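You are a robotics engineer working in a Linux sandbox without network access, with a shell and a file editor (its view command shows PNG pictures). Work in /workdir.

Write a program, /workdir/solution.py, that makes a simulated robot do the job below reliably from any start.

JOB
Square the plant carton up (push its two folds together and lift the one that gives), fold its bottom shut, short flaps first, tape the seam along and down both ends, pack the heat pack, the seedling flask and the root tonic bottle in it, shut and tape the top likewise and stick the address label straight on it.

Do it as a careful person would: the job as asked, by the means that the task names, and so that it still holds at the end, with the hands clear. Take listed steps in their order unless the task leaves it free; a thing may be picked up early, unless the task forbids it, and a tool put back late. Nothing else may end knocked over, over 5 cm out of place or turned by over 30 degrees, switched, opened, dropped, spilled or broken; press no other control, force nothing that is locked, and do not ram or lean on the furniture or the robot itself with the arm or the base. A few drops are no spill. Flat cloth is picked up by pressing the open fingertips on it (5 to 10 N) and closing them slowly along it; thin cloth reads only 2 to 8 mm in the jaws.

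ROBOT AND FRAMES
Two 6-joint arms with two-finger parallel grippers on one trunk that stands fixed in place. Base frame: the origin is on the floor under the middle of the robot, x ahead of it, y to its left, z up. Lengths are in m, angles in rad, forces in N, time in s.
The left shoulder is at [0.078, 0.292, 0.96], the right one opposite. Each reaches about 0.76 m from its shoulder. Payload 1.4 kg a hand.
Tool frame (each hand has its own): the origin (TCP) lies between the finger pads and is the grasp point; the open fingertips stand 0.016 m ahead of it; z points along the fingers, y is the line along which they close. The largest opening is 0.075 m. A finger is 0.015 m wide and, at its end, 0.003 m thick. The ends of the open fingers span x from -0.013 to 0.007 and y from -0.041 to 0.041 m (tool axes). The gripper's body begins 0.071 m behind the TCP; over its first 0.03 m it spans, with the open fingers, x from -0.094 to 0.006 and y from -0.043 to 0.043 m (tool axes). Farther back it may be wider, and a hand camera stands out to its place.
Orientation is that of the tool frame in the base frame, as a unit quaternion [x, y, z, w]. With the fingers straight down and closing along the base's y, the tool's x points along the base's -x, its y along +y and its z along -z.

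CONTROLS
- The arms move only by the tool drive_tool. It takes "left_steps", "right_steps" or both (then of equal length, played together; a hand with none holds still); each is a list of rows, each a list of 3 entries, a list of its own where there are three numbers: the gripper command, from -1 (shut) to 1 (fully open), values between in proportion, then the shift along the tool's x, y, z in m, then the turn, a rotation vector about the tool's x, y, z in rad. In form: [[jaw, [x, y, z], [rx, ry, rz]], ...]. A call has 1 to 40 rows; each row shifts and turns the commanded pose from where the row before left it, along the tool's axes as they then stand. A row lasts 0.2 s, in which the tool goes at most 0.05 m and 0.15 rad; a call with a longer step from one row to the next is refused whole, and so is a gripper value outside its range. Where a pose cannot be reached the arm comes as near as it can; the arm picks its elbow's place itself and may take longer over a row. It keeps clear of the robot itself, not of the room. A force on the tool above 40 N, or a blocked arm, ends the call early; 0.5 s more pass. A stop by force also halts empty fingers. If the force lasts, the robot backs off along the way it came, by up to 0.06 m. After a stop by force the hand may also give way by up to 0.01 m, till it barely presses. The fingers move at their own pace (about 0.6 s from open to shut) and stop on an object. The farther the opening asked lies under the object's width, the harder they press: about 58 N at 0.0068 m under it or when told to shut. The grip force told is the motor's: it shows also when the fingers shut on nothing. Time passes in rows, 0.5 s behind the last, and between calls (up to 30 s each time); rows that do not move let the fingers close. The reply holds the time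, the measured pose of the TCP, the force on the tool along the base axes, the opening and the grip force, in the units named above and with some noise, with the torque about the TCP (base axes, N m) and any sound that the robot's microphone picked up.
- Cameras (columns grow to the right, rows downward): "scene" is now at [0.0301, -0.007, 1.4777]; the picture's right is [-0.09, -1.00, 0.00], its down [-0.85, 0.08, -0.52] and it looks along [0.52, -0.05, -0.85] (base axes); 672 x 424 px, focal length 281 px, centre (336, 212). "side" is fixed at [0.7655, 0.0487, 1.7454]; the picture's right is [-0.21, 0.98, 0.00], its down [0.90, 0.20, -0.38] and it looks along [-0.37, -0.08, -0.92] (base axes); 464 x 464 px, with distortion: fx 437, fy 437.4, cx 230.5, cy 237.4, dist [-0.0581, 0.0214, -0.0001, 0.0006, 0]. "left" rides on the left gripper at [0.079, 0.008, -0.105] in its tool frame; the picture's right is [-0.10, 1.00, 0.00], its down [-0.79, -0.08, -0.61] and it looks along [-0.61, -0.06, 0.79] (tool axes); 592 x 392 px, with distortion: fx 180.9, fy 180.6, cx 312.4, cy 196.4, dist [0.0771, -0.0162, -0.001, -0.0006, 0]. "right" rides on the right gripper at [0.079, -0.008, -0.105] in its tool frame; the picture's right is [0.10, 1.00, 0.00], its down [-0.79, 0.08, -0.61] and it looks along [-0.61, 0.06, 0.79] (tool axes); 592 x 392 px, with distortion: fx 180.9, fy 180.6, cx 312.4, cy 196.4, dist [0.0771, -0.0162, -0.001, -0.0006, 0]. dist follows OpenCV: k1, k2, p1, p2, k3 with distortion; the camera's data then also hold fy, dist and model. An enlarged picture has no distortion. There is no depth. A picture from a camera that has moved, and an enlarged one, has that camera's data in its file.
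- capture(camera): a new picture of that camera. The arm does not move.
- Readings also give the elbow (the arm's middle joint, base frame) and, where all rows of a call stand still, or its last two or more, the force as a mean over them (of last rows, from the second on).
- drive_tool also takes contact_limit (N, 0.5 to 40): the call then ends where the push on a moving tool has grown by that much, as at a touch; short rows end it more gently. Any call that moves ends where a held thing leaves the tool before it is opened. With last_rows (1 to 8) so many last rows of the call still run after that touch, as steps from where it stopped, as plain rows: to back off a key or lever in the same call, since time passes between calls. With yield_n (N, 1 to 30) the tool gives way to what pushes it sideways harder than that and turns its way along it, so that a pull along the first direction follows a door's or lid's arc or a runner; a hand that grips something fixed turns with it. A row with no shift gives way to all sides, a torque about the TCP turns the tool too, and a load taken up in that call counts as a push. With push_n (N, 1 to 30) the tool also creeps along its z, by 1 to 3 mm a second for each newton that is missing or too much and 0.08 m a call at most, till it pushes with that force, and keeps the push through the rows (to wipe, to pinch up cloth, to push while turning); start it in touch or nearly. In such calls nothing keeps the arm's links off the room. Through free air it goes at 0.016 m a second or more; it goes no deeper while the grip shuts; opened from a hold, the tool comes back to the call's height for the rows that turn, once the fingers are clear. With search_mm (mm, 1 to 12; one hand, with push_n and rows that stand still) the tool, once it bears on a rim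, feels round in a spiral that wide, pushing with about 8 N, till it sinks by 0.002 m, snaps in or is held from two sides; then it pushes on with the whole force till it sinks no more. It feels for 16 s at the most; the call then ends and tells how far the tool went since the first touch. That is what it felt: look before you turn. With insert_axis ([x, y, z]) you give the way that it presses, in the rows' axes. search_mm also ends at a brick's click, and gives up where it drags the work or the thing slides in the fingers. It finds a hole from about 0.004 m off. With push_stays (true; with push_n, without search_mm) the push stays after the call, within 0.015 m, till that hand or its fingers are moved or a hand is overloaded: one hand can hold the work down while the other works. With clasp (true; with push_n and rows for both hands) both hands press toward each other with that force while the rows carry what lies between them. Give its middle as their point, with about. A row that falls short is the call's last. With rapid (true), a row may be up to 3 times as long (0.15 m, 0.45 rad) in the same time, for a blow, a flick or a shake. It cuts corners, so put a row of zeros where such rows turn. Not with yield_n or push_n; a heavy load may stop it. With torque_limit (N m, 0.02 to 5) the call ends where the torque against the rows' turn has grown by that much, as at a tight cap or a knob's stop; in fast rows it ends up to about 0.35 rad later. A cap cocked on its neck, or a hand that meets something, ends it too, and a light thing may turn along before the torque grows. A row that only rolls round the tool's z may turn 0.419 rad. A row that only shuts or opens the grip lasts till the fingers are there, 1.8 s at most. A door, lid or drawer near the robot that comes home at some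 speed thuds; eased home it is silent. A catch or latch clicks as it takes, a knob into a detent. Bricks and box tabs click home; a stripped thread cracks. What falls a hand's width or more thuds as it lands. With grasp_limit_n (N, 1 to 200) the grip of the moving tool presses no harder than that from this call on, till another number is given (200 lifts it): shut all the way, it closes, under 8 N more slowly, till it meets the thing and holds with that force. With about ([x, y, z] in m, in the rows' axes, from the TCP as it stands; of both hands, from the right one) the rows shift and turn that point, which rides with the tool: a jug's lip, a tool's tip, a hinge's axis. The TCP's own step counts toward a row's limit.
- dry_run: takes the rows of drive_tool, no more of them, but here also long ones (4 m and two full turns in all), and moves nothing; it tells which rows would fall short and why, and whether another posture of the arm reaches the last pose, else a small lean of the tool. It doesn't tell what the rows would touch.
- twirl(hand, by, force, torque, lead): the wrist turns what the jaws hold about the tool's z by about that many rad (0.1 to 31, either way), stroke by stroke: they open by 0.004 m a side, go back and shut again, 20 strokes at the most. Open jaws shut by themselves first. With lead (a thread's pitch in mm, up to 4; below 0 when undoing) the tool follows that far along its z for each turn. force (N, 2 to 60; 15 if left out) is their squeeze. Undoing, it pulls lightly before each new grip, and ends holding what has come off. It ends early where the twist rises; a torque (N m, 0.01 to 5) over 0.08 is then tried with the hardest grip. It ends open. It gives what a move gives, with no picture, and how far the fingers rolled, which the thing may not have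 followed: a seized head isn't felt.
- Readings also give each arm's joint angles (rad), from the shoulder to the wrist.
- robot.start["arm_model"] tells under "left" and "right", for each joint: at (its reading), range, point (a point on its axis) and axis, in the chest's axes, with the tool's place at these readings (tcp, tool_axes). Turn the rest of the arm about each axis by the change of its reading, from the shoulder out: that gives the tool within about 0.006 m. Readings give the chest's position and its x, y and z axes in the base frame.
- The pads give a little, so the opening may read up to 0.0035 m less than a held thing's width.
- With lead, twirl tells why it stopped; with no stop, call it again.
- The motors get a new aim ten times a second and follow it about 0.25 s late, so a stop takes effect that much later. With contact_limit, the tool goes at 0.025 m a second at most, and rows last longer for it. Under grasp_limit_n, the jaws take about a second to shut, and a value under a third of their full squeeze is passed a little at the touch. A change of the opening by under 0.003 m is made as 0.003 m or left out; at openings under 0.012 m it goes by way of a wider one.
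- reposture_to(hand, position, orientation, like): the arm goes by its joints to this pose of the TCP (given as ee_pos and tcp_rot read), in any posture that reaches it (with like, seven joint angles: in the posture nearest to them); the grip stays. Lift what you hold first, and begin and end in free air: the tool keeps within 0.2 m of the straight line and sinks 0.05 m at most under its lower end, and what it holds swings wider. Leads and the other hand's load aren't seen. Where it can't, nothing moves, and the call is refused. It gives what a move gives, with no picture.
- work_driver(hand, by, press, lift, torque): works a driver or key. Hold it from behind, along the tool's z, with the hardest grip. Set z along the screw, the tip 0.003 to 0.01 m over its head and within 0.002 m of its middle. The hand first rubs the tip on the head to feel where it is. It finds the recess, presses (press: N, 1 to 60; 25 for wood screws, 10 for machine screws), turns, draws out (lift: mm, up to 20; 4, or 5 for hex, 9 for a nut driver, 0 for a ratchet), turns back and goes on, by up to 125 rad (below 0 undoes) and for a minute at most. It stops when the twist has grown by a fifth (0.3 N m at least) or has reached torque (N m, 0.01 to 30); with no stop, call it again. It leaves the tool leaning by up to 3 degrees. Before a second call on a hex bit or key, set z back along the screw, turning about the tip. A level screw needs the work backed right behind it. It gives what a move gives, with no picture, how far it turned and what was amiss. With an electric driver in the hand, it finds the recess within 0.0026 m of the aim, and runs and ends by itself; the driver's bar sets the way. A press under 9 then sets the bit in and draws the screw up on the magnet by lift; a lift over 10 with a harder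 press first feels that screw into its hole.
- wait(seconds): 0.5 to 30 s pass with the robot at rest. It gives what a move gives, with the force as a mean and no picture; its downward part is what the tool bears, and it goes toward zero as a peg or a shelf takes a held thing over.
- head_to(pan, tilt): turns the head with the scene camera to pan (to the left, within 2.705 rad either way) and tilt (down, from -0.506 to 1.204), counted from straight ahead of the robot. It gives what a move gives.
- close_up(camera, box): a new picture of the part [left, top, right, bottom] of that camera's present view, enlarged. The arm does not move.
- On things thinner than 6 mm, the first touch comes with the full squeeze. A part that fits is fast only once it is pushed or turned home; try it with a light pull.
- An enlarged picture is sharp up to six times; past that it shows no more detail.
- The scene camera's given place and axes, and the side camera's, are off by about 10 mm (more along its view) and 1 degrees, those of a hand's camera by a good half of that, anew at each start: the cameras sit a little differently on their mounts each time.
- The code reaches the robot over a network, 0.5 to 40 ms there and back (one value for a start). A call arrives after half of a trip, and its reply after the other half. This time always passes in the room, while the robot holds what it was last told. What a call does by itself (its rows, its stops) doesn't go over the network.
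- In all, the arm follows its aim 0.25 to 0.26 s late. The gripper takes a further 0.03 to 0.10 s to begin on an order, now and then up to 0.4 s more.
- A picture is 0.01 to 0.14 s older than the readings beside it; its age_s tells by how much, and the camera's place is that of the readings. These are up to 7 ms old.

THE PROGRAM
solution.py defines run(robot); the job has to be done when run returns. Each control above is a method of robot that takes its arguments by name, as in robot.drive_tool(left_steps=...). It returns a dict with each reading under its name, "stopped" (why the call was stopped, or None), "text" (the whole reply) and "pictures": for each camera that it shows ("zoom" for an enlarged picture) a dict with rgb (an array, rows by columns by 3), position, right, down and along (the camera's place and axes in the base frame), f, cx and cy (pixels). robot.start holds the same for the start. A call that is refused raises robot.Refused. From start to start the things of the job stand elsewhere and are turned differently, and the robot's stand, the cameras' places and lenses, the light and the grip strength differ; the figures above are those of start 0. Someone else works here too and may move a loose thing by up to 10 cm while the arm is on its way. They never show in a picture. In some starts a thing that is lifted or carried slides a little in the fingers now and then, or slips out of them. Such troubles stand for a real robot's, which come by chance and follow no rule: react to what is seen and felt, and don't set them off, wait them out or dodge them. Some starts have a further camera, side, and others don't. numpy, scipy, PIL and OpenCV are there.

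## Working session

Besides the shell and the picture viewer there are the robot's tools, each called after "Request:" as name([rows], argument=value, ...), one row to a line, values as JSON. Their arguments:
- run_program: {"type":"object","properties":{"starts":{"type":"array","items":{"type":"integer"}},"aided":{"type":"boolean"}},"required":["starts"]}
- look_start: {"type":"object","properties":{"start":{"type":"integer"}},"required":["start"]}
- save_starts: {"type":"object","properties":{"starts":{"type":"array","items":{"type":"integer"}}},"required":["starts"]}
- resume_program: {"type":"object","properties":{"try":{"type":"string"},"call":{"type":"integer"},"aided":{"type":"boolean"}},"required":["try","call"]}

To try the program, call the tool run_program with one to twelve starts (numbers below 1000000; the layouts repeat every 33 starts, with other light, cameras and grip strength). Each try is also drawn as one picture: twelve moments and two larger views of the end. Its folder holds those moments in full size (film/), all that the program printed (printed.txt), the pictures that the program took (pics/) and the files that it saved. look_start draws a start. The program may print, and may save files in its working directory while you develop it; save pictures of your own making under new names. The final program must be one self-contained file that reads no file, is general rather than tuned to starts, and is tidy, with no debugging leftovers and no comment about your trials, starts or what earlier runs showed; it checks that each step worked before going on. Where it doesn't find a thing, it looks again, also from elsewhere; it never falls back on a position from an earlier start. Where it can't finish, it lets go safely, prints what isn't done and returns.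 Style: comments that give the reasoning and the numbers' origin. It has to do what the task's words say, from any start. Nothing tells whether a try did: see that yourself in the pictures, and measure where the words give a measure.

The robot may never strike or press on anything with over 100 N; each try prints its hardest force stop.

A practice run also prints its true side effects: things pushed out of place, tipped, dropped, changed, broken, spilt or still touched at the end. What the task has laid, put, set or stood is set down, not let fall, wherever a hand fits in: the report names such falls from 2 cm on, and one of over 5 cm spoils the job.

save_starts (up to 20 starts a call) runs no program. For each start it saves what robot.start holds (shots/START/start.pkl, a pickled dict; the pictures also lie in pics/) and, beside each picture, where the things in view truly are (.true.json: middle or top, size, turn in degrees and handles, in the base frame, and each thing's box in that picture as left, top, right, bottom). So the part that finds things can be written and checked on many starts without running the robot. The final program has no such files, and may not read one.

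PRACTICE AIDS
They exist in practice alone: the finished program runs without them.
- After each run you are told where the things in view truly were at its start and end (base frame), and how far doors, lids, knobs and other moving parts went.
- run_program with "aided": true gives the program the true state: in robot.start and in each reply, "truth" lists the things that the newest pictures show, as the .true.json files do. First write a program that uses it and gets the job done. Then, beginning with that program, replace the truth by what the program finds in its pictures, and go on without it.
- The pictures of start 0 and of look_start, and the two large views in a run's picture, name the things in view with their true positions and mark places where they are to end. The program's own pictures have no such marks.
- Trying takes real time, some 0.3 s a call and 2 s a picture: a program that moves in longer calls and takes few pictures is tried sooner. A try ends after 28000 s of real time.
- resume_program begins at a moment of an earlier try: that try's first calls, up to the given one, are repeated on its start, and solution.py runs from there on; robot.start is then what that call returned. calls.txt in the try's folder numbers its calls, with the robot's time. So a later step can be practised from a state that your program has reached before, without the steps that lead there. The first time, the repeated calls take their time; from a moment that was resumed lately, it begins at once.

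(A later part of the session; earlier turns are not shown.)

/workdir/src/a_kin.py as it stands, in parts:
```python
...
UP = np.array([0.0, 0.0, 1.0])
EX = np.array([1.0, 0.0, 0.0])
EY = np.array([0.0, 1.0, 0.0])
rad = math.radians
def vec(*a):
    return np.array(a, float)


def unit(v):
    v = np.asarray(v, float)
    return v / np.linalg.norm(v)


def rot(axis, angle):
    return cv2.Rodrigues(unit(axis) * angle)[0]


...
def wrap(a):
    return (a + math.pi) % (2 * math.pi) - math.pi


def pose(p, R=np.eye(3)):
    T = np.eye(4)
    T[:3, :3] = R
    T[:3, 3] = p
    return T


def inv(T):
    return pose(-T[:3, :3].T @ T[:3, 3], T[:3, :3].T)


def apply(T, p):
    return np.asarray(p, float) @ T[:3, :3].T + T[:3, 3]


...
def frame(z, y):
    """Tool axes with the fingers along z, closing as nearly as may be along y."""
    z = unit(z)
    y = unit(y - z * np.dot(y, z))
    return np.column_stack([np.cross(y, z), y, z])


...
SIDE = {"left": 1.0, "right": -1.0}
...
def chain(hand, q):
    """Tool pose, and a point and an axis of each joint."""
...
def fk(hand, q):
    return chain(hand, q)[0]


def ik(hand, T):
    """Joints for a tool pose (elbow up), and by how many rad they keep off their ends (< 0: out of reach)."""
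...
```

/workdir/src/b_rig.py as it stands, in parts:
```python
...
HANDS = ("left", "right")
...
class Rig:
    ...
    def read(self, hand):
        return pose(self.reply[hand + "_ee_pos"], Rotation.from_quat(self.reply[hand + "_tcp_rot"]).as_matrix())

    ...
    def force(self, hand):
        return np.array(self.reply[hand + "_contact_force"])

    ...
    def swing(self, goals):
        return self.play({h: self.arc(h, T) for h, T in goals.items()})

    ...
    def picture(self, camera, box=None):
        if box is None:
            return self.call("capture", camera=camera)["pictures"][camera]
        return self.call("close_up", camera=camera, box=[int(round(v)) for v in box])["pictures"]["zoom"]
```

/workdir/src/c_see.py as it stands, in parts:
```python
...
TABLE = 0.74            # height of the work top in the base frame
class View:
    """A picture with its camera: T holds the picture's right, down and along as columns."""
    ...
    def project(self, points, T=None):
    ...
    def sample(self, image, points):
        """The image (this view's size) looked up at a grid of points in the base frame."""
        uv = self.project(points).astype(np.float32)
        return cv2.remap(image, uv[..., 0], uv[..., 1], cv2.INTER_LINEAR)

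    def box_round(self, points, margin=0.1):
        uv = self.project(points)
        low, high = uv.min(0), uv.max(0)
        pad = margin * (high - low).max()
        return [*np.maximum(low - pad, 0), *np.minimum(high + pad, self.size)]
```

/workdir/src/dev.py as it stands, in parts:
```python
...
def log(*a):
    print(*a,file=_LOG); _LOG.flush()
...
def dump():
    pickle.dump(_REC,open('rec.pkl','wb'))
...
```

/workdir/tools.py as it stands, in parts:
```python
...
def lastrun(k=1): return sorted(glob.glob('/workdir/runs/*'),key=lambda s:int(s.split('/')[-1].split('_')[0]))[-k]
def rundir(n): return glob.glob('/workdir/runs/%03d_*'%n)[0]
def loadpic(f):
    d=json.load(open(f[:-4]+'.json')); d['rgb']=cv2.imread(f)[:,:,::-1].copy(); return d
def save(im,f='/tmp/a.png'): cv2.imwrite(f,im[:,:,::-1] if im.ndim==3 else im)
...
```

View /tmp/a.png

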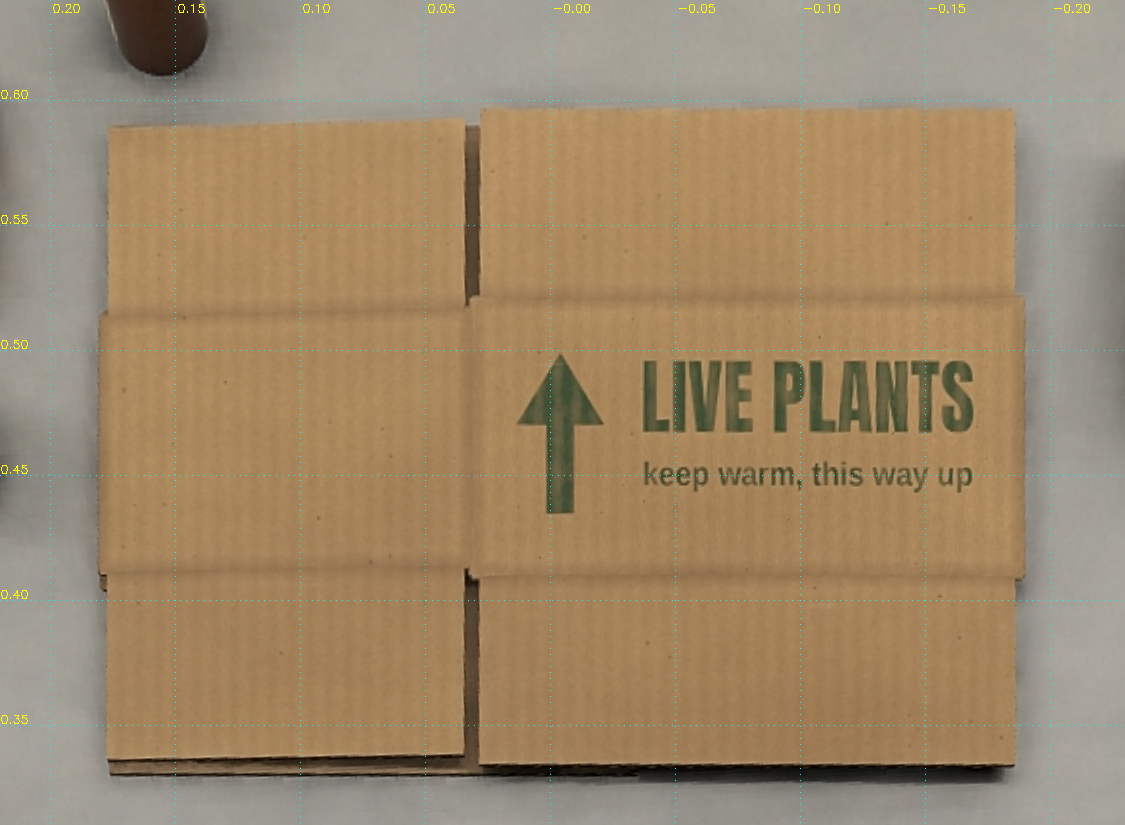

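```bash
cd /workdir; cat > /tmp/cal.py <<'E'
exec(open('/workdir/tools.py').read())
R=rundir(6)
rec=pickle.load(open(R+'/rec.pkl','rb'))
v0=View(loadpic(R+'/pics/003_zoom.png'))
off=vec(0.011,0,0)   # true = seen + off
def feat(rgb):
    f=rgb.astype(np.float32)+8
    return np.log(f[...,0]/f[...,2])+np.log(f[...,0]/f[...,1])
def grid(res):
    xs=np.arange(0.31,0.645,res);ys=np.arange(-0.225,0.21,res)
    P=np.stack(np.broadcast_arrays(xs[:,None],ys[None,:],0.7525),-1).copy()
    P[...,2]-=np.clip(P[...,1]-0.03,0,0.15)*0.035
    return P
caps=[r for r in rec if r['name']=='capture' and r['args']['camera'] in HANDS][7:]
files=sorted(f for f in glob.glob(R+'/pics/*_left.png')+glob.glob(R+'/pics/*_right.png') if int(f.split('/')[-1][:3])>=38)
out=[];ims=[]
for r,f in zip(caps,files):
    h=r['args']['camera'];v=View(loadpic(f));F=feat(v.rgb)
    ok=cv2.erode((v.rgb.max(2)>75).astype(np.uint8),np.ones((5,5)));ok[[0,-1]]=0;ok[:,[0,-1]]=0
    x=np.zeros(6)
    def TT(x): return pose(v.T[:3,3]+x[:3],Rotation.from_rotvec(x[3:]).as_matrix()@v.T[:3,:3])
    T0=v.T.copy()
    for res,sg in((0.004,4),(0.004,1.5),(0.002,1.2),(0.001,1.2)):
        P=grid(res);t=cv2.GaussianBlur(v0.sample(feat(v0.rgb),P-off),(0,0),sg)
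        uv=v.project(P,TT(x)).astype(np.float32);m=cv2.remap(ok.astype(np.float32),uv[...,0],uv[...,1],1)
        m=cv2.erode(m,np.ones((int(2*sg)+1,)*2))>0.99
        def res_(x):
            uv=v.project(P,TT(x)).astype(np.float32)
            a=cv2.GaussianBlur(cv2.remap(F,uv[...,0],uv[...,1],cv2.INTER_CUBIC),(0,0),sg)[m];b=t[m]
            return (a-a.mean())/a.std()-(b-b.mean())/b.std()
        s=least_squares(res_,x,loss='soft_l1',f_scale=0.3,diff_step=None,x_scale=[1,1,1,3,3,3],jac=lambda x:np.column_stack([(res_(x+e*0.001)-res_(x-e*0.001))/0.002 for e in np.eye(6)]),max_nfev=25);x=s.x
    Tt=TT(x);M=pose(r['last'][h+'_ee_pos'],Rotation.from_quat(r['last'][h+'_tcp_rot']).as_matrix())
    Mt=Tt@inv(T0)@M
    q=ik(h,M)[0];qt=ik(h,Mt)[0]
    print(h[0],'rms %.2f'%np.sqrt(np.mean(s.fun**2)),'q',q.round(2),'dp',((Mt-M)[:3,3]*1000).round(0),'drot',np.degrees(x[3:]).round(1),'dq',np.degrees(qt-q).round(1))
    out.append((h,M,Mt,np.sqrt(np.mean(s.fun**2))))
pickle.dump(out,open('/tmp/cal.pkl','wb'))
E
python3 /tmp/cal.py
```

```text
l rms 0.18 q [-0.5   0.15  1.92  0.28 -0.21  0.71] dp [-1. 12. -1.] drot [ 4.6 -1.3  1.6] dq [-0.8 -0.7  0.4  1.7  5.   1.6]
l rms 0.07 q [-0.59  0.31  1.5   0.55 -0.05 -0.91] dp [-3.  6. -8.] drot [ 4.1 -0.1  0.1] dq [-0.7  0.4 -0.6  2.5  3.   1.8]
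l rms 0.10 q [-0.64  0.64  1.35  0.58 -0.01 -0.07] dp [-1. 13. -4.] drot [ 4.3 -0.9 -0.4] dq [-0.1 -0.4  0.9  1.3  3.3  2.3]
l rms 0.16 q [-0.34  0.51  1.11  1.31 -0.35  0.19] dp [-9.  6. -0.] drot [ 5.5 -0.9 -1.2] dq [-2.  -1.2  0.9  1.4  5.5  0.4]
l rms 0.65 q [-0.76  0.61  1.24  0.84  0.39 -0.97] dp [-15. 114.  64.] drot [-3.7  8.6 -8.3] dq [ 15.6 -15.7   7.3   9.  -17.9  18.4]
l rms 0.18 q [-0.42  0.04  1.81  0.99 -0.63  0.86] dp [ 0. 12. -6.] drot [ 4.7 -2.  -0.6] dq [-0.6 -0.5  0.4  1.2  4.9  1.8]
l rms 0.11 q [-1.03  0.85  0.83  1.16  0.44  0.35] dp [ 3. 11.  8.] drot [ 4.4 -2.7 -1.2] dq [-0.4 -0.8  1.2  0.9  4.2  2.3]
l rms 0.09 q [-0.8   0.74  1.19  0.94  0.18 -1.25] dp [-7.  6. -3.] drot [ 4.3 -1.3 -1.7] dq [-1.5  0.1  0.1  1.8  3.8  1.3]
l rms 0.11 q [-0.17  0.33  1.82  1.1  -0.48 -1.4 ] dp [-10.  -2.  -0.] drot [ 3.5 -0.3 -2.6] dq [-2.2 -1.  -0.3  1.6  3.6 -0. ]
l rms 0.20 q [-0.15  0.21  1.88  0.83 -0.44 -1.72] dp [15. -9. 15.] drot [ 3.8  6.1 -1.8] dq [ -1.9   8.1 -16.3  15.    2.7   0.4]
l rms 0.08 q [-0.66  0.2   1.7   0.83  0.47 -1.17] dp [-6.  6. -3.] drot [ 4.2 -0.2 -0.6] dq [-1.3  0.2  0.2  1.6  3.4  0.8]
l rms 0.20 q [-0.05  0.58  1.88  0.06 -0.65 -1.84] dp [ 4. -6. -3.] drot [ 1.6  3.3 -1.2] dq [-0.9  1.9 -5.4  7.8  1.   1.3]
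r rms 0.15 q [ 1.02  0.47  1.26  0.89 -0.29  1.69] dp [-14.  17.  14.] drot [ 4.1 -1.4  0.4] dq [ 2.4 -1.6  1.3 -3.3 -0.3  2.2]
r rms 0.16 q [ 0.71  0.48  1.13  1.29 -0.18  1.44] dp [-8. 16. 12.] drot [ 4.1 -2.7 -0. ] dq [ 1.9 -3.4  3.5 -4.4  0.7  2.2]
r rms 0.19 q [0.49 0.95 0.77 0.98 0.48 0.12] dp [-43.  -0.  32.] drot [ 0.4 -5.9 -2.3] dq [  3.5 -19.4  27.1 -14.8  -5.1   4.1]
r rms 0.23 q [0.31 0.72 1.25 0.67 0.51 1.65] dp [-16.  -1.  21.] drot [ 3.4 -5.3  0.7] dq [ 0.1 -7.7 11.3 -9.8  1.7  0.3]
r rms 0.15 q [ 0.94  0.34  1.8   0.72 -0.28  0.34] dp [-11.  14.   8.] drot [ 4.6 -1.  -0.3] dq [ 1.8 -2.9  2.3 -3.   1.1  2.6]
r rms 0.15 q [0.3  0.58 1.62 0.4  0.37 1.48] dp [-13.   4.  21.] drot [ 2.5 -4.9  0.2] dq [ 0.7 -6.3  7.9 -7.4  0.5  1. ]
r rms 0.16 q [ 0.88  0.46  1.64  0.88 -0.45  1.17] dp [-10.  16.   7.] drot [ 4.6 -1.5 -0.5] dq [ 2.  -2.7  2.5 -3.1  1.3  3. ]
r rms 0.18 q [ 0.47 -0.21  2.05  0.83  0.1   1.52] dp [-7. 10. 20.] drot [ 3.5 -3.6  0.4] dq [ 1.9 -4.   1.1 -2.   0.4  2. ]
r rms 0.12 q [ 0.54  0.73  0.8   1.25  0.18 -0.3 ] dp [-14.   8.  17.] drot [ 2.4 -3.7 -0.9] dq [ 1.7 -8.1 10.6 -7.3 -0.9  2.5]
r rms 0.24 q [ 1.06  0.34  1.82  0.47 -0.28 -0.39] dp [ -7. -21.  25.] drot [6.4 2.2 3.4] dq [ -3.4 -10.2   7.7  -2.6   8.   -3. ]
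r rms 0.97 q [ 0.82  0.39  1.82  0.19 -0.1  -0.12] dp [19. 96. 35.] drot [-21.4  10.7  -3.9] dq [  7.6  45.3 -90.5  70.  -10.3   7.2]
r rms 0.20 q [ 0.64  0.88  0.97  0.69  0.05 -0.28] dp [-34.  -3.  29.] drot [ 1.7 -5.  -2. ] dq [  2.9 -13.7  19.2 -10.5  -4.3   2.9]
```

```bash
cd /workdir; cat >> src/c_see.py <<'E'

def blur(image, sigma):
    return cv2.GaussianBlur(image, (0, 0), sigma)


def hsv_of(rgb):
    """Hue (degrees), saturation and value (0 to 1) once the grey of the work top is made neutral."""
    f = blur(rgb.astype(np.float32), 0.8) / 255
    top, low = f.max(2), f.min(2)
    grey = f[(top - low < 0.25 * top) & (top > 0.3) & (top < 0.9)]
    if len(grey) > 500:
        tint = np.median(grey, 0)
        f = f * (tint.mean() / tint).astype(np.float32)
    return cv2.split(cv2.cvtColor(f, cv2.COLOR_RGB2HSV))


def warmth(rgb):
    """Red less blue: high on lit card, low on the work top, the print, shadows and the robot."""
    f = rgb.astype(np.float32)
    return f[..., 0] - f[..., 2]


def along_edges(edges, spacing=0.008):
    """Sample points, tangents and inward directions of edges given as (from, to, inward)."""
    points, tangents, inward = [], [], []
    for a, b, inside in edges:
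        a, b = np.asarray(a, float), np.asarray(b, float)
        n = max(2, int(np.linalg.norm(b - a) / spacing))
        points += [a + (b - a) * (i + 0.5) / n for i in range(n)]
        tangents += [unit(b - a)] * n
        inward += [np.asarray(inside, float)] * n
    return np.array(points), np.array(tangents), np.array(inward)


def find_edges(view, image, points, tangents, inward, reach, least, usable=None):
    """For each model point, the nearest strong step of the image across its edge, rising inward.

    Returns which points found one, where (pixels), and the edge's normal in the picture.
    """
    uv = view.project(points)
    t = view.project(points + 1e-3 * tangents) - uv
    t /= np.maximum(np.linalg.norm(t, axis=1, keepdims=True), 1e-9)
    normal = np.column_stack([-t[:, 1], t[:, 0]])
    normal *= np.where(np.sum((view.project(points + 1e-3 * inward) - uv) * normal, 1) < 0, -1, 1)[:, None]
    s = np.arange(-reach - 1.5, reach + 1.51, 0.5)
    grid = (uv[:, None] + s[None, :, None] * normal[:, None]).astype(np.float32)
    profile = sum(cv2.remap(image, *np.moveaxis(grid + k * t[:, None].astype(np.float32), 2, 0), cv2.INTER_LINEAR)
                  for k in (-1, 0, 1)) / 3
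    rise = profile[:, 4:] - profile[:, :-4]
    s = s[2:-2]
    best = np.argmax((rise * (1 - 0.5 * (s / (reach + 0.5)) ** 2))[:, 1:-1], 1) + 1
    rows = np.arange(len(uv))
    a, b, c = rise[rows, best - 1], rise[rows, best], rise[rows, best + 1]
    peak = s[best] + 0.25 * np.clip((a - c) / np.minimum(a - 2 * b + c, -1e-6), -1, 1)
    found = uv + peak[:, None] * normal
    ok = (b > least) & np.all((grid[:, [0, -1]] > 1) & (grid[:, [0, -1]] < view.size - 2), (1, 2))
    if usable is not None:
        ok &= cv2.remap(usable, *np.moveaxis(grid, 2, 0), cv2.INTER_NEAREST).min(1) > 0
    return ok, found, normal


def robust_fit(residual, x, sigma, rounds=3, scale=0.7):
    """Gauss-Newton on residual(x) in pixels with Cauchy weights; sigma is each unknown's spread about 0."""
    x, sigma = np.array(x, float), np.asarray(sigma, float)
    for _ in range(rounds):
        r = residual(x)
        J = np.column_stack([(residual(x + e) - r) / 1e-5 for e in np.eye(len(x)) * 1e-5])
        for _ in range(4):
            w = 1 / (1 + (r / scale) ** 2) / scale ** 2
            step = -np.linalg.solve(J.T @ (J * w[:, None]) + np.diag(sigma ** -2), J.T @ (w * r) + x / sigma ** 2)
            x, r = x + step, r + J @ step
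    return x


def nudged(T, x):
    """T shifted by x[:3] and turned by x[3:6] in its own axes."""
    return T @ pose(x[:3], cv2.Rodrigues(np.array(x[3:6], float))[0])


def flat_pose(x, y, yaw, z=TABLE):
    return pose((x, y, z), rot(UP, yaw))


# ---------------------------------------------------------- the flat carton
# Measured on the carton: inside 0.22 x 0.15, walls 0.111 high, flaps 0.075, board 0.0035 thick.
# Flat, its frame has x toward the top flaps (the printed arrow), y to the left and z = 0 on the work top.

LENGTH, WIDTH, HEIGHT, FLAP, BOARD = 0.22, 0.15, 0.111, 0.0755, 0.0035
FLAT_HALF = ((HEIGHT + 2 * FLAP) / 2, (LENGTH + WIDTH) / 2)
FLAT_TOP = 0.0125


def flat_edges():
    """Edges of the upper layer and of the printed arrow, with the side on which the lit card lies."""
    z, h = FLAT_TOP, FLAT_HALF[0]
    edges = []
    for s in (1, -1):
        edges += [((s * h, -0.180, z), (s * h, 0.030, z), -s * EX),
                  ((s * 0.060, -0.182, z), (s * 0.128, -0.182, z), EY),
                  ((s * 0.060, 0.032, z), (s * 0.126, 0.032, z), -EY),
                  ((s * 0.060, 0.039, z - 0.0005), (s * 0.124, 0.039, z - 0.0005), EY),
                  ((s * 0.060, 0.182, 0.0075), (s * 0.124, 0.182, 0.0075), -EY),
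                  ((-0.029, s * 0.0056, z), (0.003, s * 0.0056, z), s * EY),
                  ((0.0065, s * 0.0164, z), (0.032, s * 0.001, z), s * EY)]
    edges += [((-0.05, -0.185, z), (0.05, -0.185, z), EY)]
    return along_edges(edges, 0.006)


def card_mask(view):
    h, s, v = hsv_of(view.rgb)
    return ((h > 18) & (h < 42) & (s > 0.30) & (s < 0.72) & (v > 0.22)).astype(np.float32)


def plan_grid(x0, x1, y0, y1, z, cell):
    xs, ys = np.arange(x0, x1, cell), np.arange(y0, y1, cell)
    return np.stack(np.broadcast_arrays(xs[:, None], ys[None, :], z), -1)


def find_flat(view):
    """The card-coloured patch of the flat carton's size, or None."""
    cell = 0.002
    grid = plan_grid(0.15, 0.80, -0.45, 0.50, TABLE + FLAT_TOP, cell)
    mask = (view.sample(card_mask(view), grid) > 0.5).astype(np.uint8)
    mask = cv2.morphologyEx(cv2.morphologyEx(mask, cv2.MORPH_CLOSE, np.ones((5, 5))), cv2.MORPH_OPEN,
                            cv2.getStructuringElement(cv2.MORPH_ELLIPSE, (11, 11)))
    for contour in cv2.findContours(mask, cv2.RETR_EXTERNAL, cv2.CHAIN_APPROX_SIMPLE)[0]:
        (col, row), (a, b), angle = cv2.minAreaRect(contour)
        if a < b:
            a, b, angle = b, a, angle + 90
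        if abs(a * cell - 2 * FLAT_HALF[1]) < 0.035 and abs(b * cell - 2 * FLAT_HALF[0]) < 0.035:
            yaw = -wrap(2 * rad(angle)) / 2
            return vec(grid[0, 0, 0] + row * cell, grid[0, 0, 1] + col * cell, yaw)
    return None


def fit_flat(view, guess):
    """x, y and turn of the flat carton from its edges."""
    points, tangents, inward = flat_edges()
    image, x = blur(warmth(view.rgb), 0.8), np.zeros(3)
    for reach in (14, 7, 3):
        C = flat_pose(*(guess + x))
        ok, found, normal = find_edges(view, image, apply(C, points), tangents @ C[:3, :3].T, inward @ C[:3, :3].T,
                                       reach, 8)
        x = robust_fit(lambda x: np.sum((view.project(apply(flat_pose(*(guess + x)), points)) - found) * normal, 1)[ok],
                       x, (0.05, 0.05, 0.3), scale=reach / 4)
    return guess + x

E
cat > exp/e3.py <<'E'
def views_for(hand,C,n,seed=0):
    rng=np.random.default_rng(seed);cands=[]
    corners=apply(C,[(a*0.13,b*0.185,0.01) for a in(-1,1) for b in (-1,1)])
    while len(cands)<300:
        cam=C[:3,3]+vec(rng.uniform(-0.3,0.1),rng.uniform(-0.3,0.3),rng.uniform(0.2,0.42))
        z=unit(C[:3,3]+rng.normal(0,0.05,3)*(1,1,0)-cam)
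        R=frame(z,rot(UP,rng.uniform(-2,2))@EY)@rot(EY,rng.uniform(0.0,0.3))
        T=pose(cam-R@vec(0.079,0,-0.105),R);q,m=ik(hand,T)
        if m>0.1 and T[2,3]>0.89 and T[0,3]>0.2 and SIDE[hand]*T[1,3]>-0.15: cands.append((T,q))
    ch=[cands[0]]
    while len(ch)<n:
        ch.append(max(cands,key=lambda c:min(np.linalg.norm((c[1]-d[1])*(2,1.5,1.5,1,1.5,0.6)) for d in ch)))
    out=[ch.pop(0)]
    while ch:
        i=int(np.argmin([np.linalg.norm(c[1]-out[-1][1]) for c in ch]));out.append(ch.pop(i))
    return [c[0] for c in out]
def main(rig):
    park={'left':fk('left',vec(0.9,0.1,1.6,1.2,0,0)),'right':fk('right',vec(-0.9,0.1,1.6,1.2,0,0))}
    rig.swing(park)
    v=View(rig.picture('scene'));g=find_flat(v);log(g)
    C=flat_pose(*g)
    v=View(rig.picture('scene',v.box_round(apply(C,[(a*0.13,b*0.185,0.01) for a in(-1,1) for b in (-1,1)]),0.05)))
    g=fit_flat(v,g);log(g);C=flat_pose(*g)
    data=[]
    for h in HANDS:
        for T in views_for(h,C,24):
            rig.swing({h:T}); pic=rig.picture(h); data.append((h,rig.read(h),pic,rig.force(h),rig.cmd[h]))
        rig.swing({h:park[h]})
    pickle.dump((v.__dict__,g,data,rig.robot.start['truth']),open('cal.pkl','wb'))
E
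./mk exp/e3.py; python3 - <<'E'
exec(open('/workdir/tools.py').read())
v=View(loadpic(rundir(6)+'/pics/002_scene.png'));g=find_flat(v);print(g)
v=View(loadpic(rundir(6)+'/pics/003_zoom.png'));print(find_flat(v));print(fit_flat(v,g))
E
```

```text
[ 0.462 -0.005 -0.   ]
[ 0.4629 -0.004   0.019 ]
[ 0.4653 -0.0039 -0.0012]
```

Request:
run_program(starts=[20], aided=true)

```text
start 20: the program ran to its end; ended at 106 s after 101 calls; force stops 0; side effects: none; picture: runs/007_start20/film.png
truly, at the start (base frame, m): plant carton middle [0.391, 0.063, 0.742], turned -90.0 degrees; heat pack middle [0.524, 0.239, 0.751], turned 78.0 degrees; plant carton inside top [0.342, 0.063, 0.818], turned -90.0 degrees; seedling flask middle [0.342, 0.248, 0.779], turned -91.0 degrees; root tonic bottle middle [0.406, 0.241, 0.781], turned -82.0 degrees; address label middle [0.468, -0.282, 0.815], turned -112.0 degrees; plant carton back bottom flap middle [0.297, -0.087, 0.751], turned to 0.0 degrees (shut 90.0, open 0.0); plant carton front bottom flap middle [0.297, 0.063, 0.742], turned to 0.0 degrees (shut 90.0, open 0.0); plant carton back wall middle [0.391, -0.087, 0.751], turned to 178.0 degrees (shut 90.0, open 0.0); plant carton left bottom flap middle [0.301, 0.098, 0.748], turned to 0.0 degrees (shut 90.0, open 0.0); plant carton left wall middle [0.391, 0.098, 0.748], turned to 2.0 degrees (shut 90.0, open 0.0); green tape gun middle [0.475, 0.378, 0.769], turned 1.0 degrees; plant carton back top flap middle [0.485, -0.087, 0.751], turned to 0.0 degrees (shut 90.0, open 0.0); plant carton left top flap middle [0.481, 0.098, 0.748], turned to 0.0 degrees (shut 90.0, open 0.0); plant carton front top flap middle [0.485, 0.063, 0.742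], turned to 0.0 degrees (shut 90.0, open 0.0); label feeder middle [0.492, -0.292, 0.777], turned -112.0 degrees
truly, at the end (base frame, m): plant carton middle [0.391, 0.063, 0.742], turned -90.0 degrees; heat pack middle [0.524, 0.239, 0.751], turned 78.0 degrees; plant carton inside top [0.342, 0.063, 0.818], turned -90.0 degrees; seedling flask middle [0.342, 0.248, 0.779], turned -91.0 degrees; root tonic bottle middle [0.406, 0.241, 0.781], turned -82.0 degrees; address label middle [0.468, -0.282, 0.815], turned -112.0 degrees; pot deck middle [0.468, -0.595, 0.754], turned -2.0 degrees; green tape gun middle [0.475, 0.378, 0.769], turned 1.0 degrees; parts block middle [0.358, -0.82, 0.748], turned -90.0 degrees; level float middle [0.358, -0.863, 0.789], turned -90.0 degrees; label feeder middle [0.492, -0.292, 0.777], turned -112.0 degrees; folded green t-shirt middle [0.605, 0.661, 0.769], turned -89.0 degrees; folded green t-shirt middle [0.613, 0.652, 0.749], turned -91.0 degrees
truly, parts that move: plant carton back bottom flap turns from 90 (shut) to 0 (open) degrees: 0 at the start, 0 to 0 on the way, 0 at the end; plant carton front bottom flap turns from 90 (shut) to 0 (open) degrees: 0 at the start, 0 to 0 on the way, 0 at the end; plant carton back wall turns from 90 (shut) to 0 (open) degrees: 178 at the start, 178 to 178 on the way, 178 at the end; plant carton left bottom flap turns from 90 (shut) to 0 (open) degrees: 0 at the start, 0 to 0 on the way, 0 at the end; plant carton left wall turns from 90 (shut) to 0 (open) degrees: 2 at the start, 2 to 2 on the way, 2 at the end; plant carton back top flap turns from 90 (shut) to 0 (open) degrees: 0 at the start, 0 to 0 on the way, 0 at the end; plant carton left top flap turns from 90 (shut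) to 0 (open) degrees: 0 at the start, 0 to 0 on the way, 0 at the end; plant carton front top flap turns from 90 (shut) to 0 (open) degrees: 0 at the start, 0 to 0 on the way, 0 at the end
```

```bash
cd /workdir; cat > /tmp/cal2.py <<'E'
exec(open('/workdir/tools.py').read())
R=lastrun() if len(sys.argv)<2 else rundir(int(sys.argv[1]))
vd,g,data,truth=pickle.load(open(R+'/cal.pkl','rb'))
t={a['name']:a for a in truth}['plant carton back wall'];print(g,t)
yaw=math.atan2(-t['axis'][1],-t['axis'][0]);C=flat_pose(*t['centre'][:2],yaw)@pose((0,0.075,0))
pts,tan,inw=flat_edges();P=apply(C,pts);Tn=tan@C[:3,:3].T;In=inw@C[:3,:3].T
G=plan_grid(-0.17,0.17,-0.22,0.22,0.01,0.012).reshape(-1,3);sg=np.where((abs(G[:,0])<0.131)&(abs(G[:,1])<0.185),1.,-1.);G=apply(C,G)
out=[];ims=[]
for h,M,pic,F,cmd in data:
    v=View(pic);T0=v.T.copy()
    free=cv2.erode((v.rgb.max(2)>60).astype(np.uint8),np.ones((5,5)))
    free=cv2.morphologyEx((v.rgb.max(2)<70).astype(np.uint8),cv2.MORPH_OPEN,np.ones((7,7)));free=1-cv2.dilate(free,np.ones((9,9)))
    m=blur((card_mask(v)*2-1)*free,2)
    def score(x):
        uv=v.project(G,nudged(T0,x)).astype(np.float32);return (cv2.remap(m,uv[None,:,0],uv[None,:,1],1)[0]*sg).sum()
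    x=np.zeros(6)
    for st in (0.04,0.02,0.01,0.005):
        for it in range(8):
            c=[x]+[x+s*st*e*k for e,k in zip(np.eye(6),(0,0,.2,1,1,1)) if k for s in(-1,1)]
            b=int(np.argmax([score(y) for y in c]));x=c[b]
            if b==0:break
    im=blur(warmth(v.rgb),0.6)
    for reach in (8,5,3,2):
        v.T=nudged(T0,x)
        ok,f,n=find_edges(v,im,P,Tn,In,reach,8,free)
        res=lambda x:np.sum((v.project(P,nudged(T0,x))-f)*n,1)[ok]
        x=robust_fit(res,x,[.03]*3+[.1]*3,scale=reach/6)
    v.T=nudged(T0,x);r=res(x)
    Mt=v.T@inv(T0)@M;q=ik(h,M)[0];qt=ik(h,Mt)[0]
    print(h[0],ok.sum(),'med %.2f'%np.median(abs(r)),'q',q.round(1),'dp',((Mt-M)[:3,3]*1000).round(0),'dq',np.degrees(qt-q).round(1))
    out.append((h,M,T0,v.T,pic,P[ok],f[ok],n[ok],F,cmd,np.nonzero(ok)[0]))
    o=v.rgb.copy()
    for p in v.project(P[ok]): o[int(round(p[1])),int(round(p[0]))]=(0,255,255)
    ims.append(o)
pickle.dump(out,open('/tmp/cal%s.pkl'%R.split('/')[-1][:3],'wb'))
save(np.vstack([np.hstack(ims[i*24:i*24+24:12]) for i in range(2)]))
E
python3 /tmp/cal2.py | awk 'NR%3==1'
```

```text
[ 0.4053  0.0003 -0.0146] {'name': 'plant carton back wall', 'centre': [0.391, -0.087, 0.751], 'moves': 'turns', 'axis': [-1.0, 0.0, 0.0], 'pivot': [0.391, -0.197, 0.749], 'now': 178.0, 'shut_open': [90.0, 0.0]}
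l 73 med 0.18 q [ 0.   0.3  1.5  1.2 -0.3 -1.9] dp [  8.  10. -14.] dq [ 1.8  1.3  2.  -3.8 -0.9  2.4]
l 114 med 0.08 q [-1.4  0.5  1.4  1.3  1.  -1.9] dp [ 8. -9. -3.] dq [ 0.5  1.9 -1.7 -1.5  1.3  1.7]
l 127 med 0.10 q [-0.4 -0.3  2.5  0.4 -0.3 -1.8] dp [12. -1. -1.] dq [ 0.3  2.6 -1.6 -1.6  0.7  1. ]
l 100 med 0.08 q [ 0.2 -0.7  2.8  0.4 -0.8 -0.5] dp [ 8. -8.  1.] dq [-4.   0.   0.5 -4.5  3.  -3.6]
l 132 med 0.09 q [-0.8  0.   2.1  0.4 -0.1  0.7] dp [-4. -5. -7.] dq [-1.7  0.5  1.3 -2.2  1.9 -0.6]
l 118 med 0.10 q [-0.7  0.7  1.   1.2 -0.4  1.2] dp [-8. -2. -9.] dq [-1.4 -2.2  5.5 -4.2  1.6 -0.5]
l 106 med 0.06 q [ 0.   0.9  1.   1.4 -0.8 -0.4] dp [ 6. -8. -7.] dq [-1.2  0.6 -0.2 -2.6  0.4 -0.7]
l 131 med 0.09 q [ 0.8 -0.3  2.5  1.2 -1.  -0.1] dp [ 9. -4. -6.] dq [-3.2 -0.5  1.3 -6.  -0.8 -4.5]
r 161 med 0.08 q [ 0.2 -0.7  2.2  1.   0.3  1.5] dp [ 7. -6. -8.] dq [-3.5  2.7  0.3 -0.3  2.5 -4.1]
r 177 med 0.10 q [-0.5 -0.3  2.   1.4  0.8  0.4] dp [ 9. -1. -6.] dq [ 0.6  2.1  0.3 -2.   0.6  0.3]
r 105 med 0.07 q [0.5 0.  2.3 0.2 0.  0.9] dp [ 6. -7. -4.] dq [-2.   1.9 -1.7  1.6  1.6 -2.4]
r 125 med 0.09 q [0.6 0.4 1.2 1.4 0.1 1.3] dp [ 7. -6. -4.] dq [-1.4  2.4 -2.6  2.1  0.4 -2.2]
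r 98 med 0.11 q [ 1.2  0.8  0.9  1.4 -0.3 -0.2] dp [10. -1. -5.] dq [-1.2  3.  -4.   2.4  0.3 -1.8]
r 120 med 0.09 q [ 0.5 -0.4  1.7  1.3  0.4 -0.9] dp [ 2.  4. -5.] dq [ 1.   0.6  0.9 -1.2 -0.6  0.4]
r 113 med 0.11 q [ 0.6 -0.8  2.7  0.3  0.3 -0.6] dp [ 4.  3. -6.] dq [ 0.3  3.2 -0.4 -1.4 -0.3 -0.7]
r 159 med 0.12 q [ 1.1 -0.3  1.9  1.2 -0.4  0.1] dp [ 8.  0. -5.] dq [-1.8  1.5  0.1 -0.9  0.7 -2.8]
```

View /tmp/a.png

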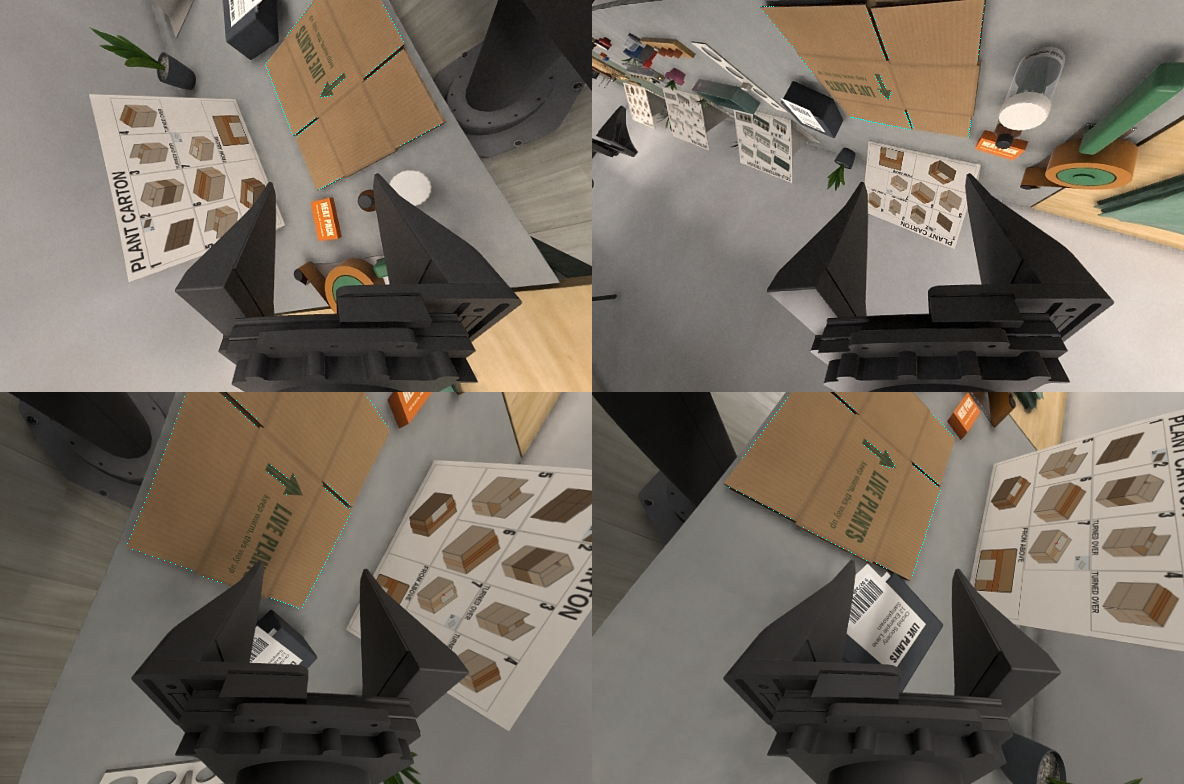

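```bash
cd /workdir; cat > /tmp/cal3.py <<'E'
exec(open('/workdir/tools.py').read())
out=pickle.load(open('/tmp/cal%03d.pkl'%int(sys.argv[1]),'rb'))
def grav(h,q):
    T,P,A=chain(h,q)
    ms=[(1.2,(P[1]+P[2])/2,1),(1.0,(P[2]+P[3])/2,2),(0.4,(P[3]+P[4])/2,3),(0.35,P[4],4),(0.7,apply(T,(-0.035,0,-0.09)),5)]
    return np.array([sum(np.cross(c-P[j],-9.81*m*UP)@A[j] for m,c,k in ms if k>=j) for j in range(6)])
for hand in HANDS:
    D=[o for o in out if o[0]==hand]
    Q=np.array([ik(hand,o[1])[0] for o in D]);G=np.array([grav(hand,q) for q in Q])
    Dq=np.sign(np.diff(np.vstack([Q[:1],Q]),axis=0))
    mount=inv(D[0][1])@D[0][2]
    W=[]
    for o in D:
        v=View(o[4]);f=lambda x:np.sum((v.project(o[5],nudged(o[3],x))-o[6])*o[7],1)
        J=np.column_stack([(f(e*1e-5)-f(e*0))/1e-5 for e in np.eye(6)])
        cov=np.linalg.inv(J.T@J)*0.25*4+np.diag([.0003]*3+[.001]*3)**2
        W.append(np.linalg.cholesky(np.linalg.inv(cov)).T)
    feats={'lin':Q,'sin':np.sin(Q),'cos':np.cos(Q),'sin2':np.sin(2*Q),'cos2':np.cos(2*Q),'grav':G,'sg':np.tanh(G/0.05),'dir':Dq}
    def fit(names,geo=False,show=False):
        n=6*(1+len(names))
        def pred(x,i):
            dq=x[:6].copy()
            for k,nm in enumerate(names): dq+=x[6+6*k:12+6*k]*feats[nm][i]
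            T,P,A=chain(hand,Q[i]+dq)
            if geo:
                for j in range(6):
                    e=x[n+6+6*j:n+12+6*j];Rj=np.column_stack([A[j],unit(np.cross(A[j],(P[j+1]-P[j]+1e-9) if j in(1,2,3) else (A[j+1] if j<5 else T[:3,0]))),A[j]]);Rj[:,2]=np.cross(Rj[:,0],Rj[:,1])
                    Fj=pose(P[j],Rj);T=nudged(Fj,e)@inv(Fj)@T
            return nudged(T@mount,x[n:n+6])
        def errs(x):
            o=[]
            for i,d in enumerate(D):
                E=inv(d[3])@pred(x,i);o.append(np.r_[E[:3,3],cv2.Rodrigues(E[:3,:3])[0].ravel()])
            return np.array(o)
        sig=np.r_[[0.06]*n,[.005]*3+[.012]*3,([.003]*3+[.03]*3)*(6 if geo else 0)]
        s=least_squares(lambda x:np.r_[np.concatenate([w@e for w,e in zip(W,errs(x))]),x/sig],np.zeros(len(sig)),loss='soft_l1',max_nfev=12)
        e=errs(s.x)
        print(hand,names,geo,'cost %.0f'%s.cost,'mm %.1f deg %.2f'%(np.median(np.linalg.norm(e[:,:3],axis=1))*1000,np.degrees(np.median(np.linalg.norm(e[:,3:],axis=1)))))
        if show: print(np.degrees(s.x[:n]).reshape(-1,6).round(2),s.x[n:].reshape(-1,6))
    for a in eval(sys.argv[2]): fit(*a)
E
python3 /tmp/cal3.py 7 "[([],),(['lin'],),(['grav'],),(['sg'],),(['dir'],),(['sin','cos'],),([],True)]"
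```

```text
Traceback (most recent call last):
  File "/tmp/cal3.py", line 17, in <module>
    W.append(np.linalg.cholesky(np.linalg.inv(cov)).T)
             ~~~~~~~~~~~~~~~~~~^^^^^^^^^^^^^^^^^^^^
numpy.linalg.LinAlgError: Matrix is not positive definite
```

```bash
cd /workdir; sed -i 's/cov=np.linalg.inv(J.T@J)\*0.25\*4/cov=np.linalg.inv(J.T@J+100*np.eye(6))*0.25*4/; s/D=\[o for o in out if o\[0\]==hand\]/D=[o for o in out if o[0]==hand and len(o[5])>50]/' /tmp/cal3.py; time python3 /tmp/cal3.py 7 "[([],),(['lin'],),(['grav'],),(['sg'],),(['dir'],),(['sin','cos'],),([],True)]"
```

```text
left [] False cost 166 mm 3.2 deg 0.55
left ['lin'] False cost 150 mm 3.3 deg 0.47
left ['grav'] False cost 157 mm 3.3 deg 0.47
left ['sg'] False cost 160 mm 3.1 deg 0.47
left ['dir'] False cost 148 mm 3.8 deg 0.55
left ['sin', 'cos'] False cost 147 mm 3.0 deg 0.49
left [] True cost 144 mm 2.7 deg 0.44
right [] False cost 149 mm 3.8 deg 0.49
right ['lin'] False cost 119 mm 4.2 deg 0.54
right ['grav'] False cost 159 mm 4.7 deg 0.62
right ['sg'] False cost 142 mm 3.8 deg 0.48
right ['dir'] False cost 139 mm 3.7 deg 0.48
right ['sin', 'cos'] False cost 111 mm 4.1 deg 0.52
right [] True cost 102 mm 3.1 deg 0.38
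real	0m15.004s
user	0m16.364s
sys	0m0.096s
```

```bash
cd /workdir; cat > /tmp/cal4.py <<'E'
exec(open('/tmp/cal3.py').read().split('for hand in HANDS')[0])
pts,tan,inw=flat_edges()
# edge id of each sample
eid=np.r_[0,np.cumsum(np.linalg.norm(np.diff(pts,axis=0),axis=1)>0.0085)]
NE=eid.max()+1
for hand in HANDS:
    D=[o for o in out if o[0]==hand and len(o[5])>50]
    Q=np.array([ik(hand,o[1])[0] for o in D]);G=np.array([grav(hand,q) for q in Q])
    Dq=np.sign(np.diff(np.vstack([Q[:1],Q]),axis=0))
    mount=inv(D[0][1])@D[0][2];V=[View(o[4]) for o in D]
    feats={'lin':Q,'sin':np.sin(Q),'cos':np.cos(Q),'grav':G,'sg':np.tanh(G/0.05),'dir':Dq}
    def fit(names,edges=False,show=False):
        n=6*(1+len(names))
        def res(x,split=False):
            r=[]
            for i,o in enumerate(D):
                dq=x[:6].copy()
                for k,nm in enumerate(names): dq+=x[6+6*k:12+6*k]*feats[nm][i]
                T=nudged(fk(hand,Q[i]+dq)@mount,x[n:n+6]);P=o[5]
                if edges: P=P+inw[o[10]]*x[n+6+eid[o[10]],None]+UP*x[n+6+NE+eid[o[10]],None]
                r.append(np.sum((V[i].project(P,T)-o[6])*o[7],1))
            return r if split else np.concatenate(r)
        sig=np.r_[[0.06]*n,[.005]*3+[.012]*3,[.001]*(2*NE if edges else 0)]/6
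        x=np.zeros(len(sig))
        for sc in (5,2,1,0.5,0.5): x=robust_fit(res,x,sig*(sc/0.5),2,sc)
        r=res(x)
        print(hand,names,edges,'med %.3f'%np.median(abs(r)))
        if show:
            print(np.degrees(x[:n]).reshape(-1,6).round(2),x[n:n+3]*1000,np.degrees(x[n+3:n+6]),(x[n+6:].reshape(2,-1)*1000).round(1),sep='\n')
            print(np.array([np.median(abs(a)) for a in res(x,True)]).round(1))
    for a in eval(sys.argv[2]): fit(*a)
E
time python3 /tmp/cal4.py 7 "[([],False,True),([],True,True),(['lin'],True),(['grav'],True,True),(['sg'],True,True),(['dir'],True,True),(['sin','cos'],True)]"
```

```text
left [] False med 0.419
[[-0.27  0.53 -0.2  -0.58  0.76  0.14]]
[-5.7083 -1.7259  5.484 ]
[-0.5524 -0.5038 -0.0798]
[]
[0.2 0.2 0.8 0.2 0.4 0.5 0.2 0.3 0.3 0.9 0.9 1.2 0.4 0.6 0.4 0.4 0.4 0.4 0.3 0.7 0.4 0.4 0.9 0.5]
left [] True med 0.350
[[-0.3   0.59 -0.22 -0.57  0.75  0.1 ]]
[-5.9072 -1.712   5.153 ]
[-0.5934 -0.48   -0.0532]
[[-0.   0.   0.   0.2 -0.5  0.  -0.1 -0.2 -0.4  0.  -0.7 -0.3 -0.   0.1 -0.2]
 [-0.9 -0.1 -0.1 -0.5 -0.4 -0.   0.  -0.1  0.6 -0.   0.1 -0.3  0.  -0.1  0.2]]
[0.2 0.2 0.3 0.2 0.3 0.5 0.2 0.2 0.3 0.8 0.6 1.2 0.2 0.4 0.3 0.4 0.4 0.4 0.3 0.6 0.3 0.5 0.9 0.3]
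left ['lin'] True med 0.307
left ['grav'] True med 0.324
[[-0.3   0.12  0.05 -1.15  0.76  0.11]
 [ 0.    0.04  0.08 -0.1  -0.56 -1.42]]
[-7.1314  0.5827  4.5814]
[-0.3836 -0.3342  0.1261]
[[ 0.1  0.2 -0.1  0.  -0.4  0.2 -0.  -0.6 -0.4 -0.1 -0.6 -0.4 -0.1  0.  -0.1]
 [-0.5 -0.1 -0.1 -0.3 -0.4 -0.1  0.  -0.1  0.5  0.1  0.1 -0.3  0.  -0.   0.3]]
[0.2 0.4 0.3 0.2 0.3 0.7 0.2 0.2 0.2 0.3 0.6 1.1 0.2 0.2 0.2 0.3 0.4 0.3 0.4 0.3 0.3 0.3 0.8 0.3]
left ['sg'] True med 0.347
[[-0.28  0.54 -0.04 -0.74  0.76  0.11]
 [ 0.    0.06 -0.04 -0.01 -0.06 -0.09]]
[-6.2214 -0.8579  5.0521]
[-0.4902 -0.4441 -0.0072]
[[-0.1  0.1 -0.   0.1 -0.5  0.  -0.  -0.3 -0.4  0.1 -0.8 -0.2 -0.   0.1 -0.1]
 [-0.8 -0.1 -0.2 -0.4 -0.5 -0.   0.  -0.1  0.6  0.1  0.2 -0.3  0.1 -0.   0.2]]
[0.2 0.3 0.3 0.2 0.3 0.4 0.2 0.2 0.3 0.7 0.8 1.2 0.4 0.3 0.3 0.2 0.3 0.3 0.3 0.7 0.3 0.4 0.9 0.3]
left ['dir'] True med 0.255
[[-0.26  0.6  -0.23 -0.63  0.8   0.17]
 [-0.16 -0.04 -0.03 -0.05 -0.11 -0.1 ]]
[-7.0902 -0.984   5.7731]
[-0.4065 -0.4111  0.0673]
[[ 0.2  0.2  0.  -0.2 -0.2  0.1  0.2  0.1 -0.3  0.1 -0.7 -0.3 -0.1  0.2 -0.1]
 [-0.5 -0.1 -0.2 -0.2 -0.4 -0.  -0.1 -0.   0.4  0.1  0.1 -0.3  0.  -0.   0.1]]
[0.2 0.1 0.3 0.4 0.6 0.4 0.2 0.3 0.3 1.1 0.6 0.4 0.2 0.3 0.2 0.1 0.2 0.4 0.1 0.2 0.3 0.2 0.3 0.2]
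left ['sin', 'cos'] True med 0.280
right [] False med 0.553
[[-0.81 -0.08  0.32  0.87  0.5  -1.45]]
[0.8615 1.1349 7.1607]
[ 0.1611 -0.0225 -0.1442]
[]
[0.2 0.4 0.3 0.4 2.3 0.4 1.2 0.3 0.4 0.8 1.1 0.6 1.5 0.3 0.7 0.8 0.3 0.3 0.3 0.4 1.9 0.5 0.7 0.8]
right [] True med 0.401
[[-0.74  0.02  0.38  0.86  0.58 -1.32]]
[1.3744 2.7996 5.386 ]
[ 0.217  -0.1294 -0.2477]
[[ 1.  -0.4  0.5 -0.4 -0.  -0.1 -0.5 -2.6 -0.1 -0.  -0.1 -0.2  0.1 -0.4 -0.7]
 [-0.5 -0.1 -0.1  0.1  0.1  0.1 -0.3 -0.9 -0.3  0.1  0.2  0.4 -0.  -0.  -0.3]]
[0.3 0.1 0.1 0.6 1.6 0.3 0.6 0.2 0.3 0.4 1.2 0.4 1.4 0.2 0.6 0.6 0.2 0.3 0.4 0.2 1.6 0.3 0.8 0.8]
right ['lin'] True med 0.361
right ['grav'] True med 0.362
[[-0.74  0.73 -0.35  0.58  0.43 -1.28]
 [ 0.   -0.05  0.14 -0.33 -0.95  1.14]]
[0.9527 2.7864 4.13  ]
[ 0.1029 -0.0743 -0.18  ]
[[ 0.4 -0.4  0.4 -0.2 -0.1  0.1 -0.2 -1.5  0.  -0.4  0.1 -0.4 -0.2 -0.2 -0.7]
 [ 0.2 -0.1 -0.1  0.   0.2  0.  -0.2 -0.9 -0.3 -0.   0.3  0.5 -0.1 -0.1 -0.3]]
[0.4 0.3 0.2 0.4 1.2 0.3 0.5 0.5 0.2 0.2 0.5 0.4 1.  0.3 0.6 0.3 0.3 0.2 0.2 0.3 0.4 0.4 0.4 0.5]
right ['sg'] True med 0.365
[[-0.73  0.33  0.16  0.95  0.5  -1.29]
 [ 0.   -0.18  0.16 -0.15 -0.1   0.1 ]]
[1.3618 2.8477 5.2272]
[ 0.2082 -0.1228 -0.2405]
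[[ 0.8 -0.4  0.5 -0.3 -0.   0.  -0.4 -2.2 -0.2 -0.2  0.  -0.2  0.1 -0.3 -0.8]
 [-0.3 -0.1 -0.   0.1  0.1  0.2 -0.3 -0.8 -0.2  0.2  0.3  0.4  0.1  0.  -0.3]]
[0.3 0.2 0.2 0.3 1.4 0.3 0.7 0.2 0.3 0.5 0.8 0.5 1.3 0.3 0.8 0.5 0.2 0.3 0.3 0.2 1.7 0.4 0.4 0.6]
right ['dir'] True med 0.428
[[-0.78 -0.14  0.47  0.86  0.54 -1.32]
 [-0.02 -0.05  0.06 -0.02  0.03 -0.02]]
[1.1041 1.912  5.6564]
[ 0.1752 -0.0653 -0.183 ]
[[ 0.8 -0.4  0.6 -0.3 -0.1 -0.  -0.4 -2.4  0.  -0.2  0.  -0.3  0.1 -0.3 -0.7]
 [-0.4 -0.1 -0.1  0.1  0.1  0.1 -0.3 -0.9 -0.3  0.1  0.2  0.4  0.   0.  -0.3]]
[0.3 0.4 0.2 0.4 1.7 0.2 0.5 0.2 0.3 0.2 0.5 0.3 1.1 0.5 0.6 1.1 0.3 1.1 0.2 0.4 0.6 0.4 0.4 0.8]
right ['sin', 'cos'] True med 0.314
real	0m23.957s
user	0m36.004s
sys	0m0.211s
```

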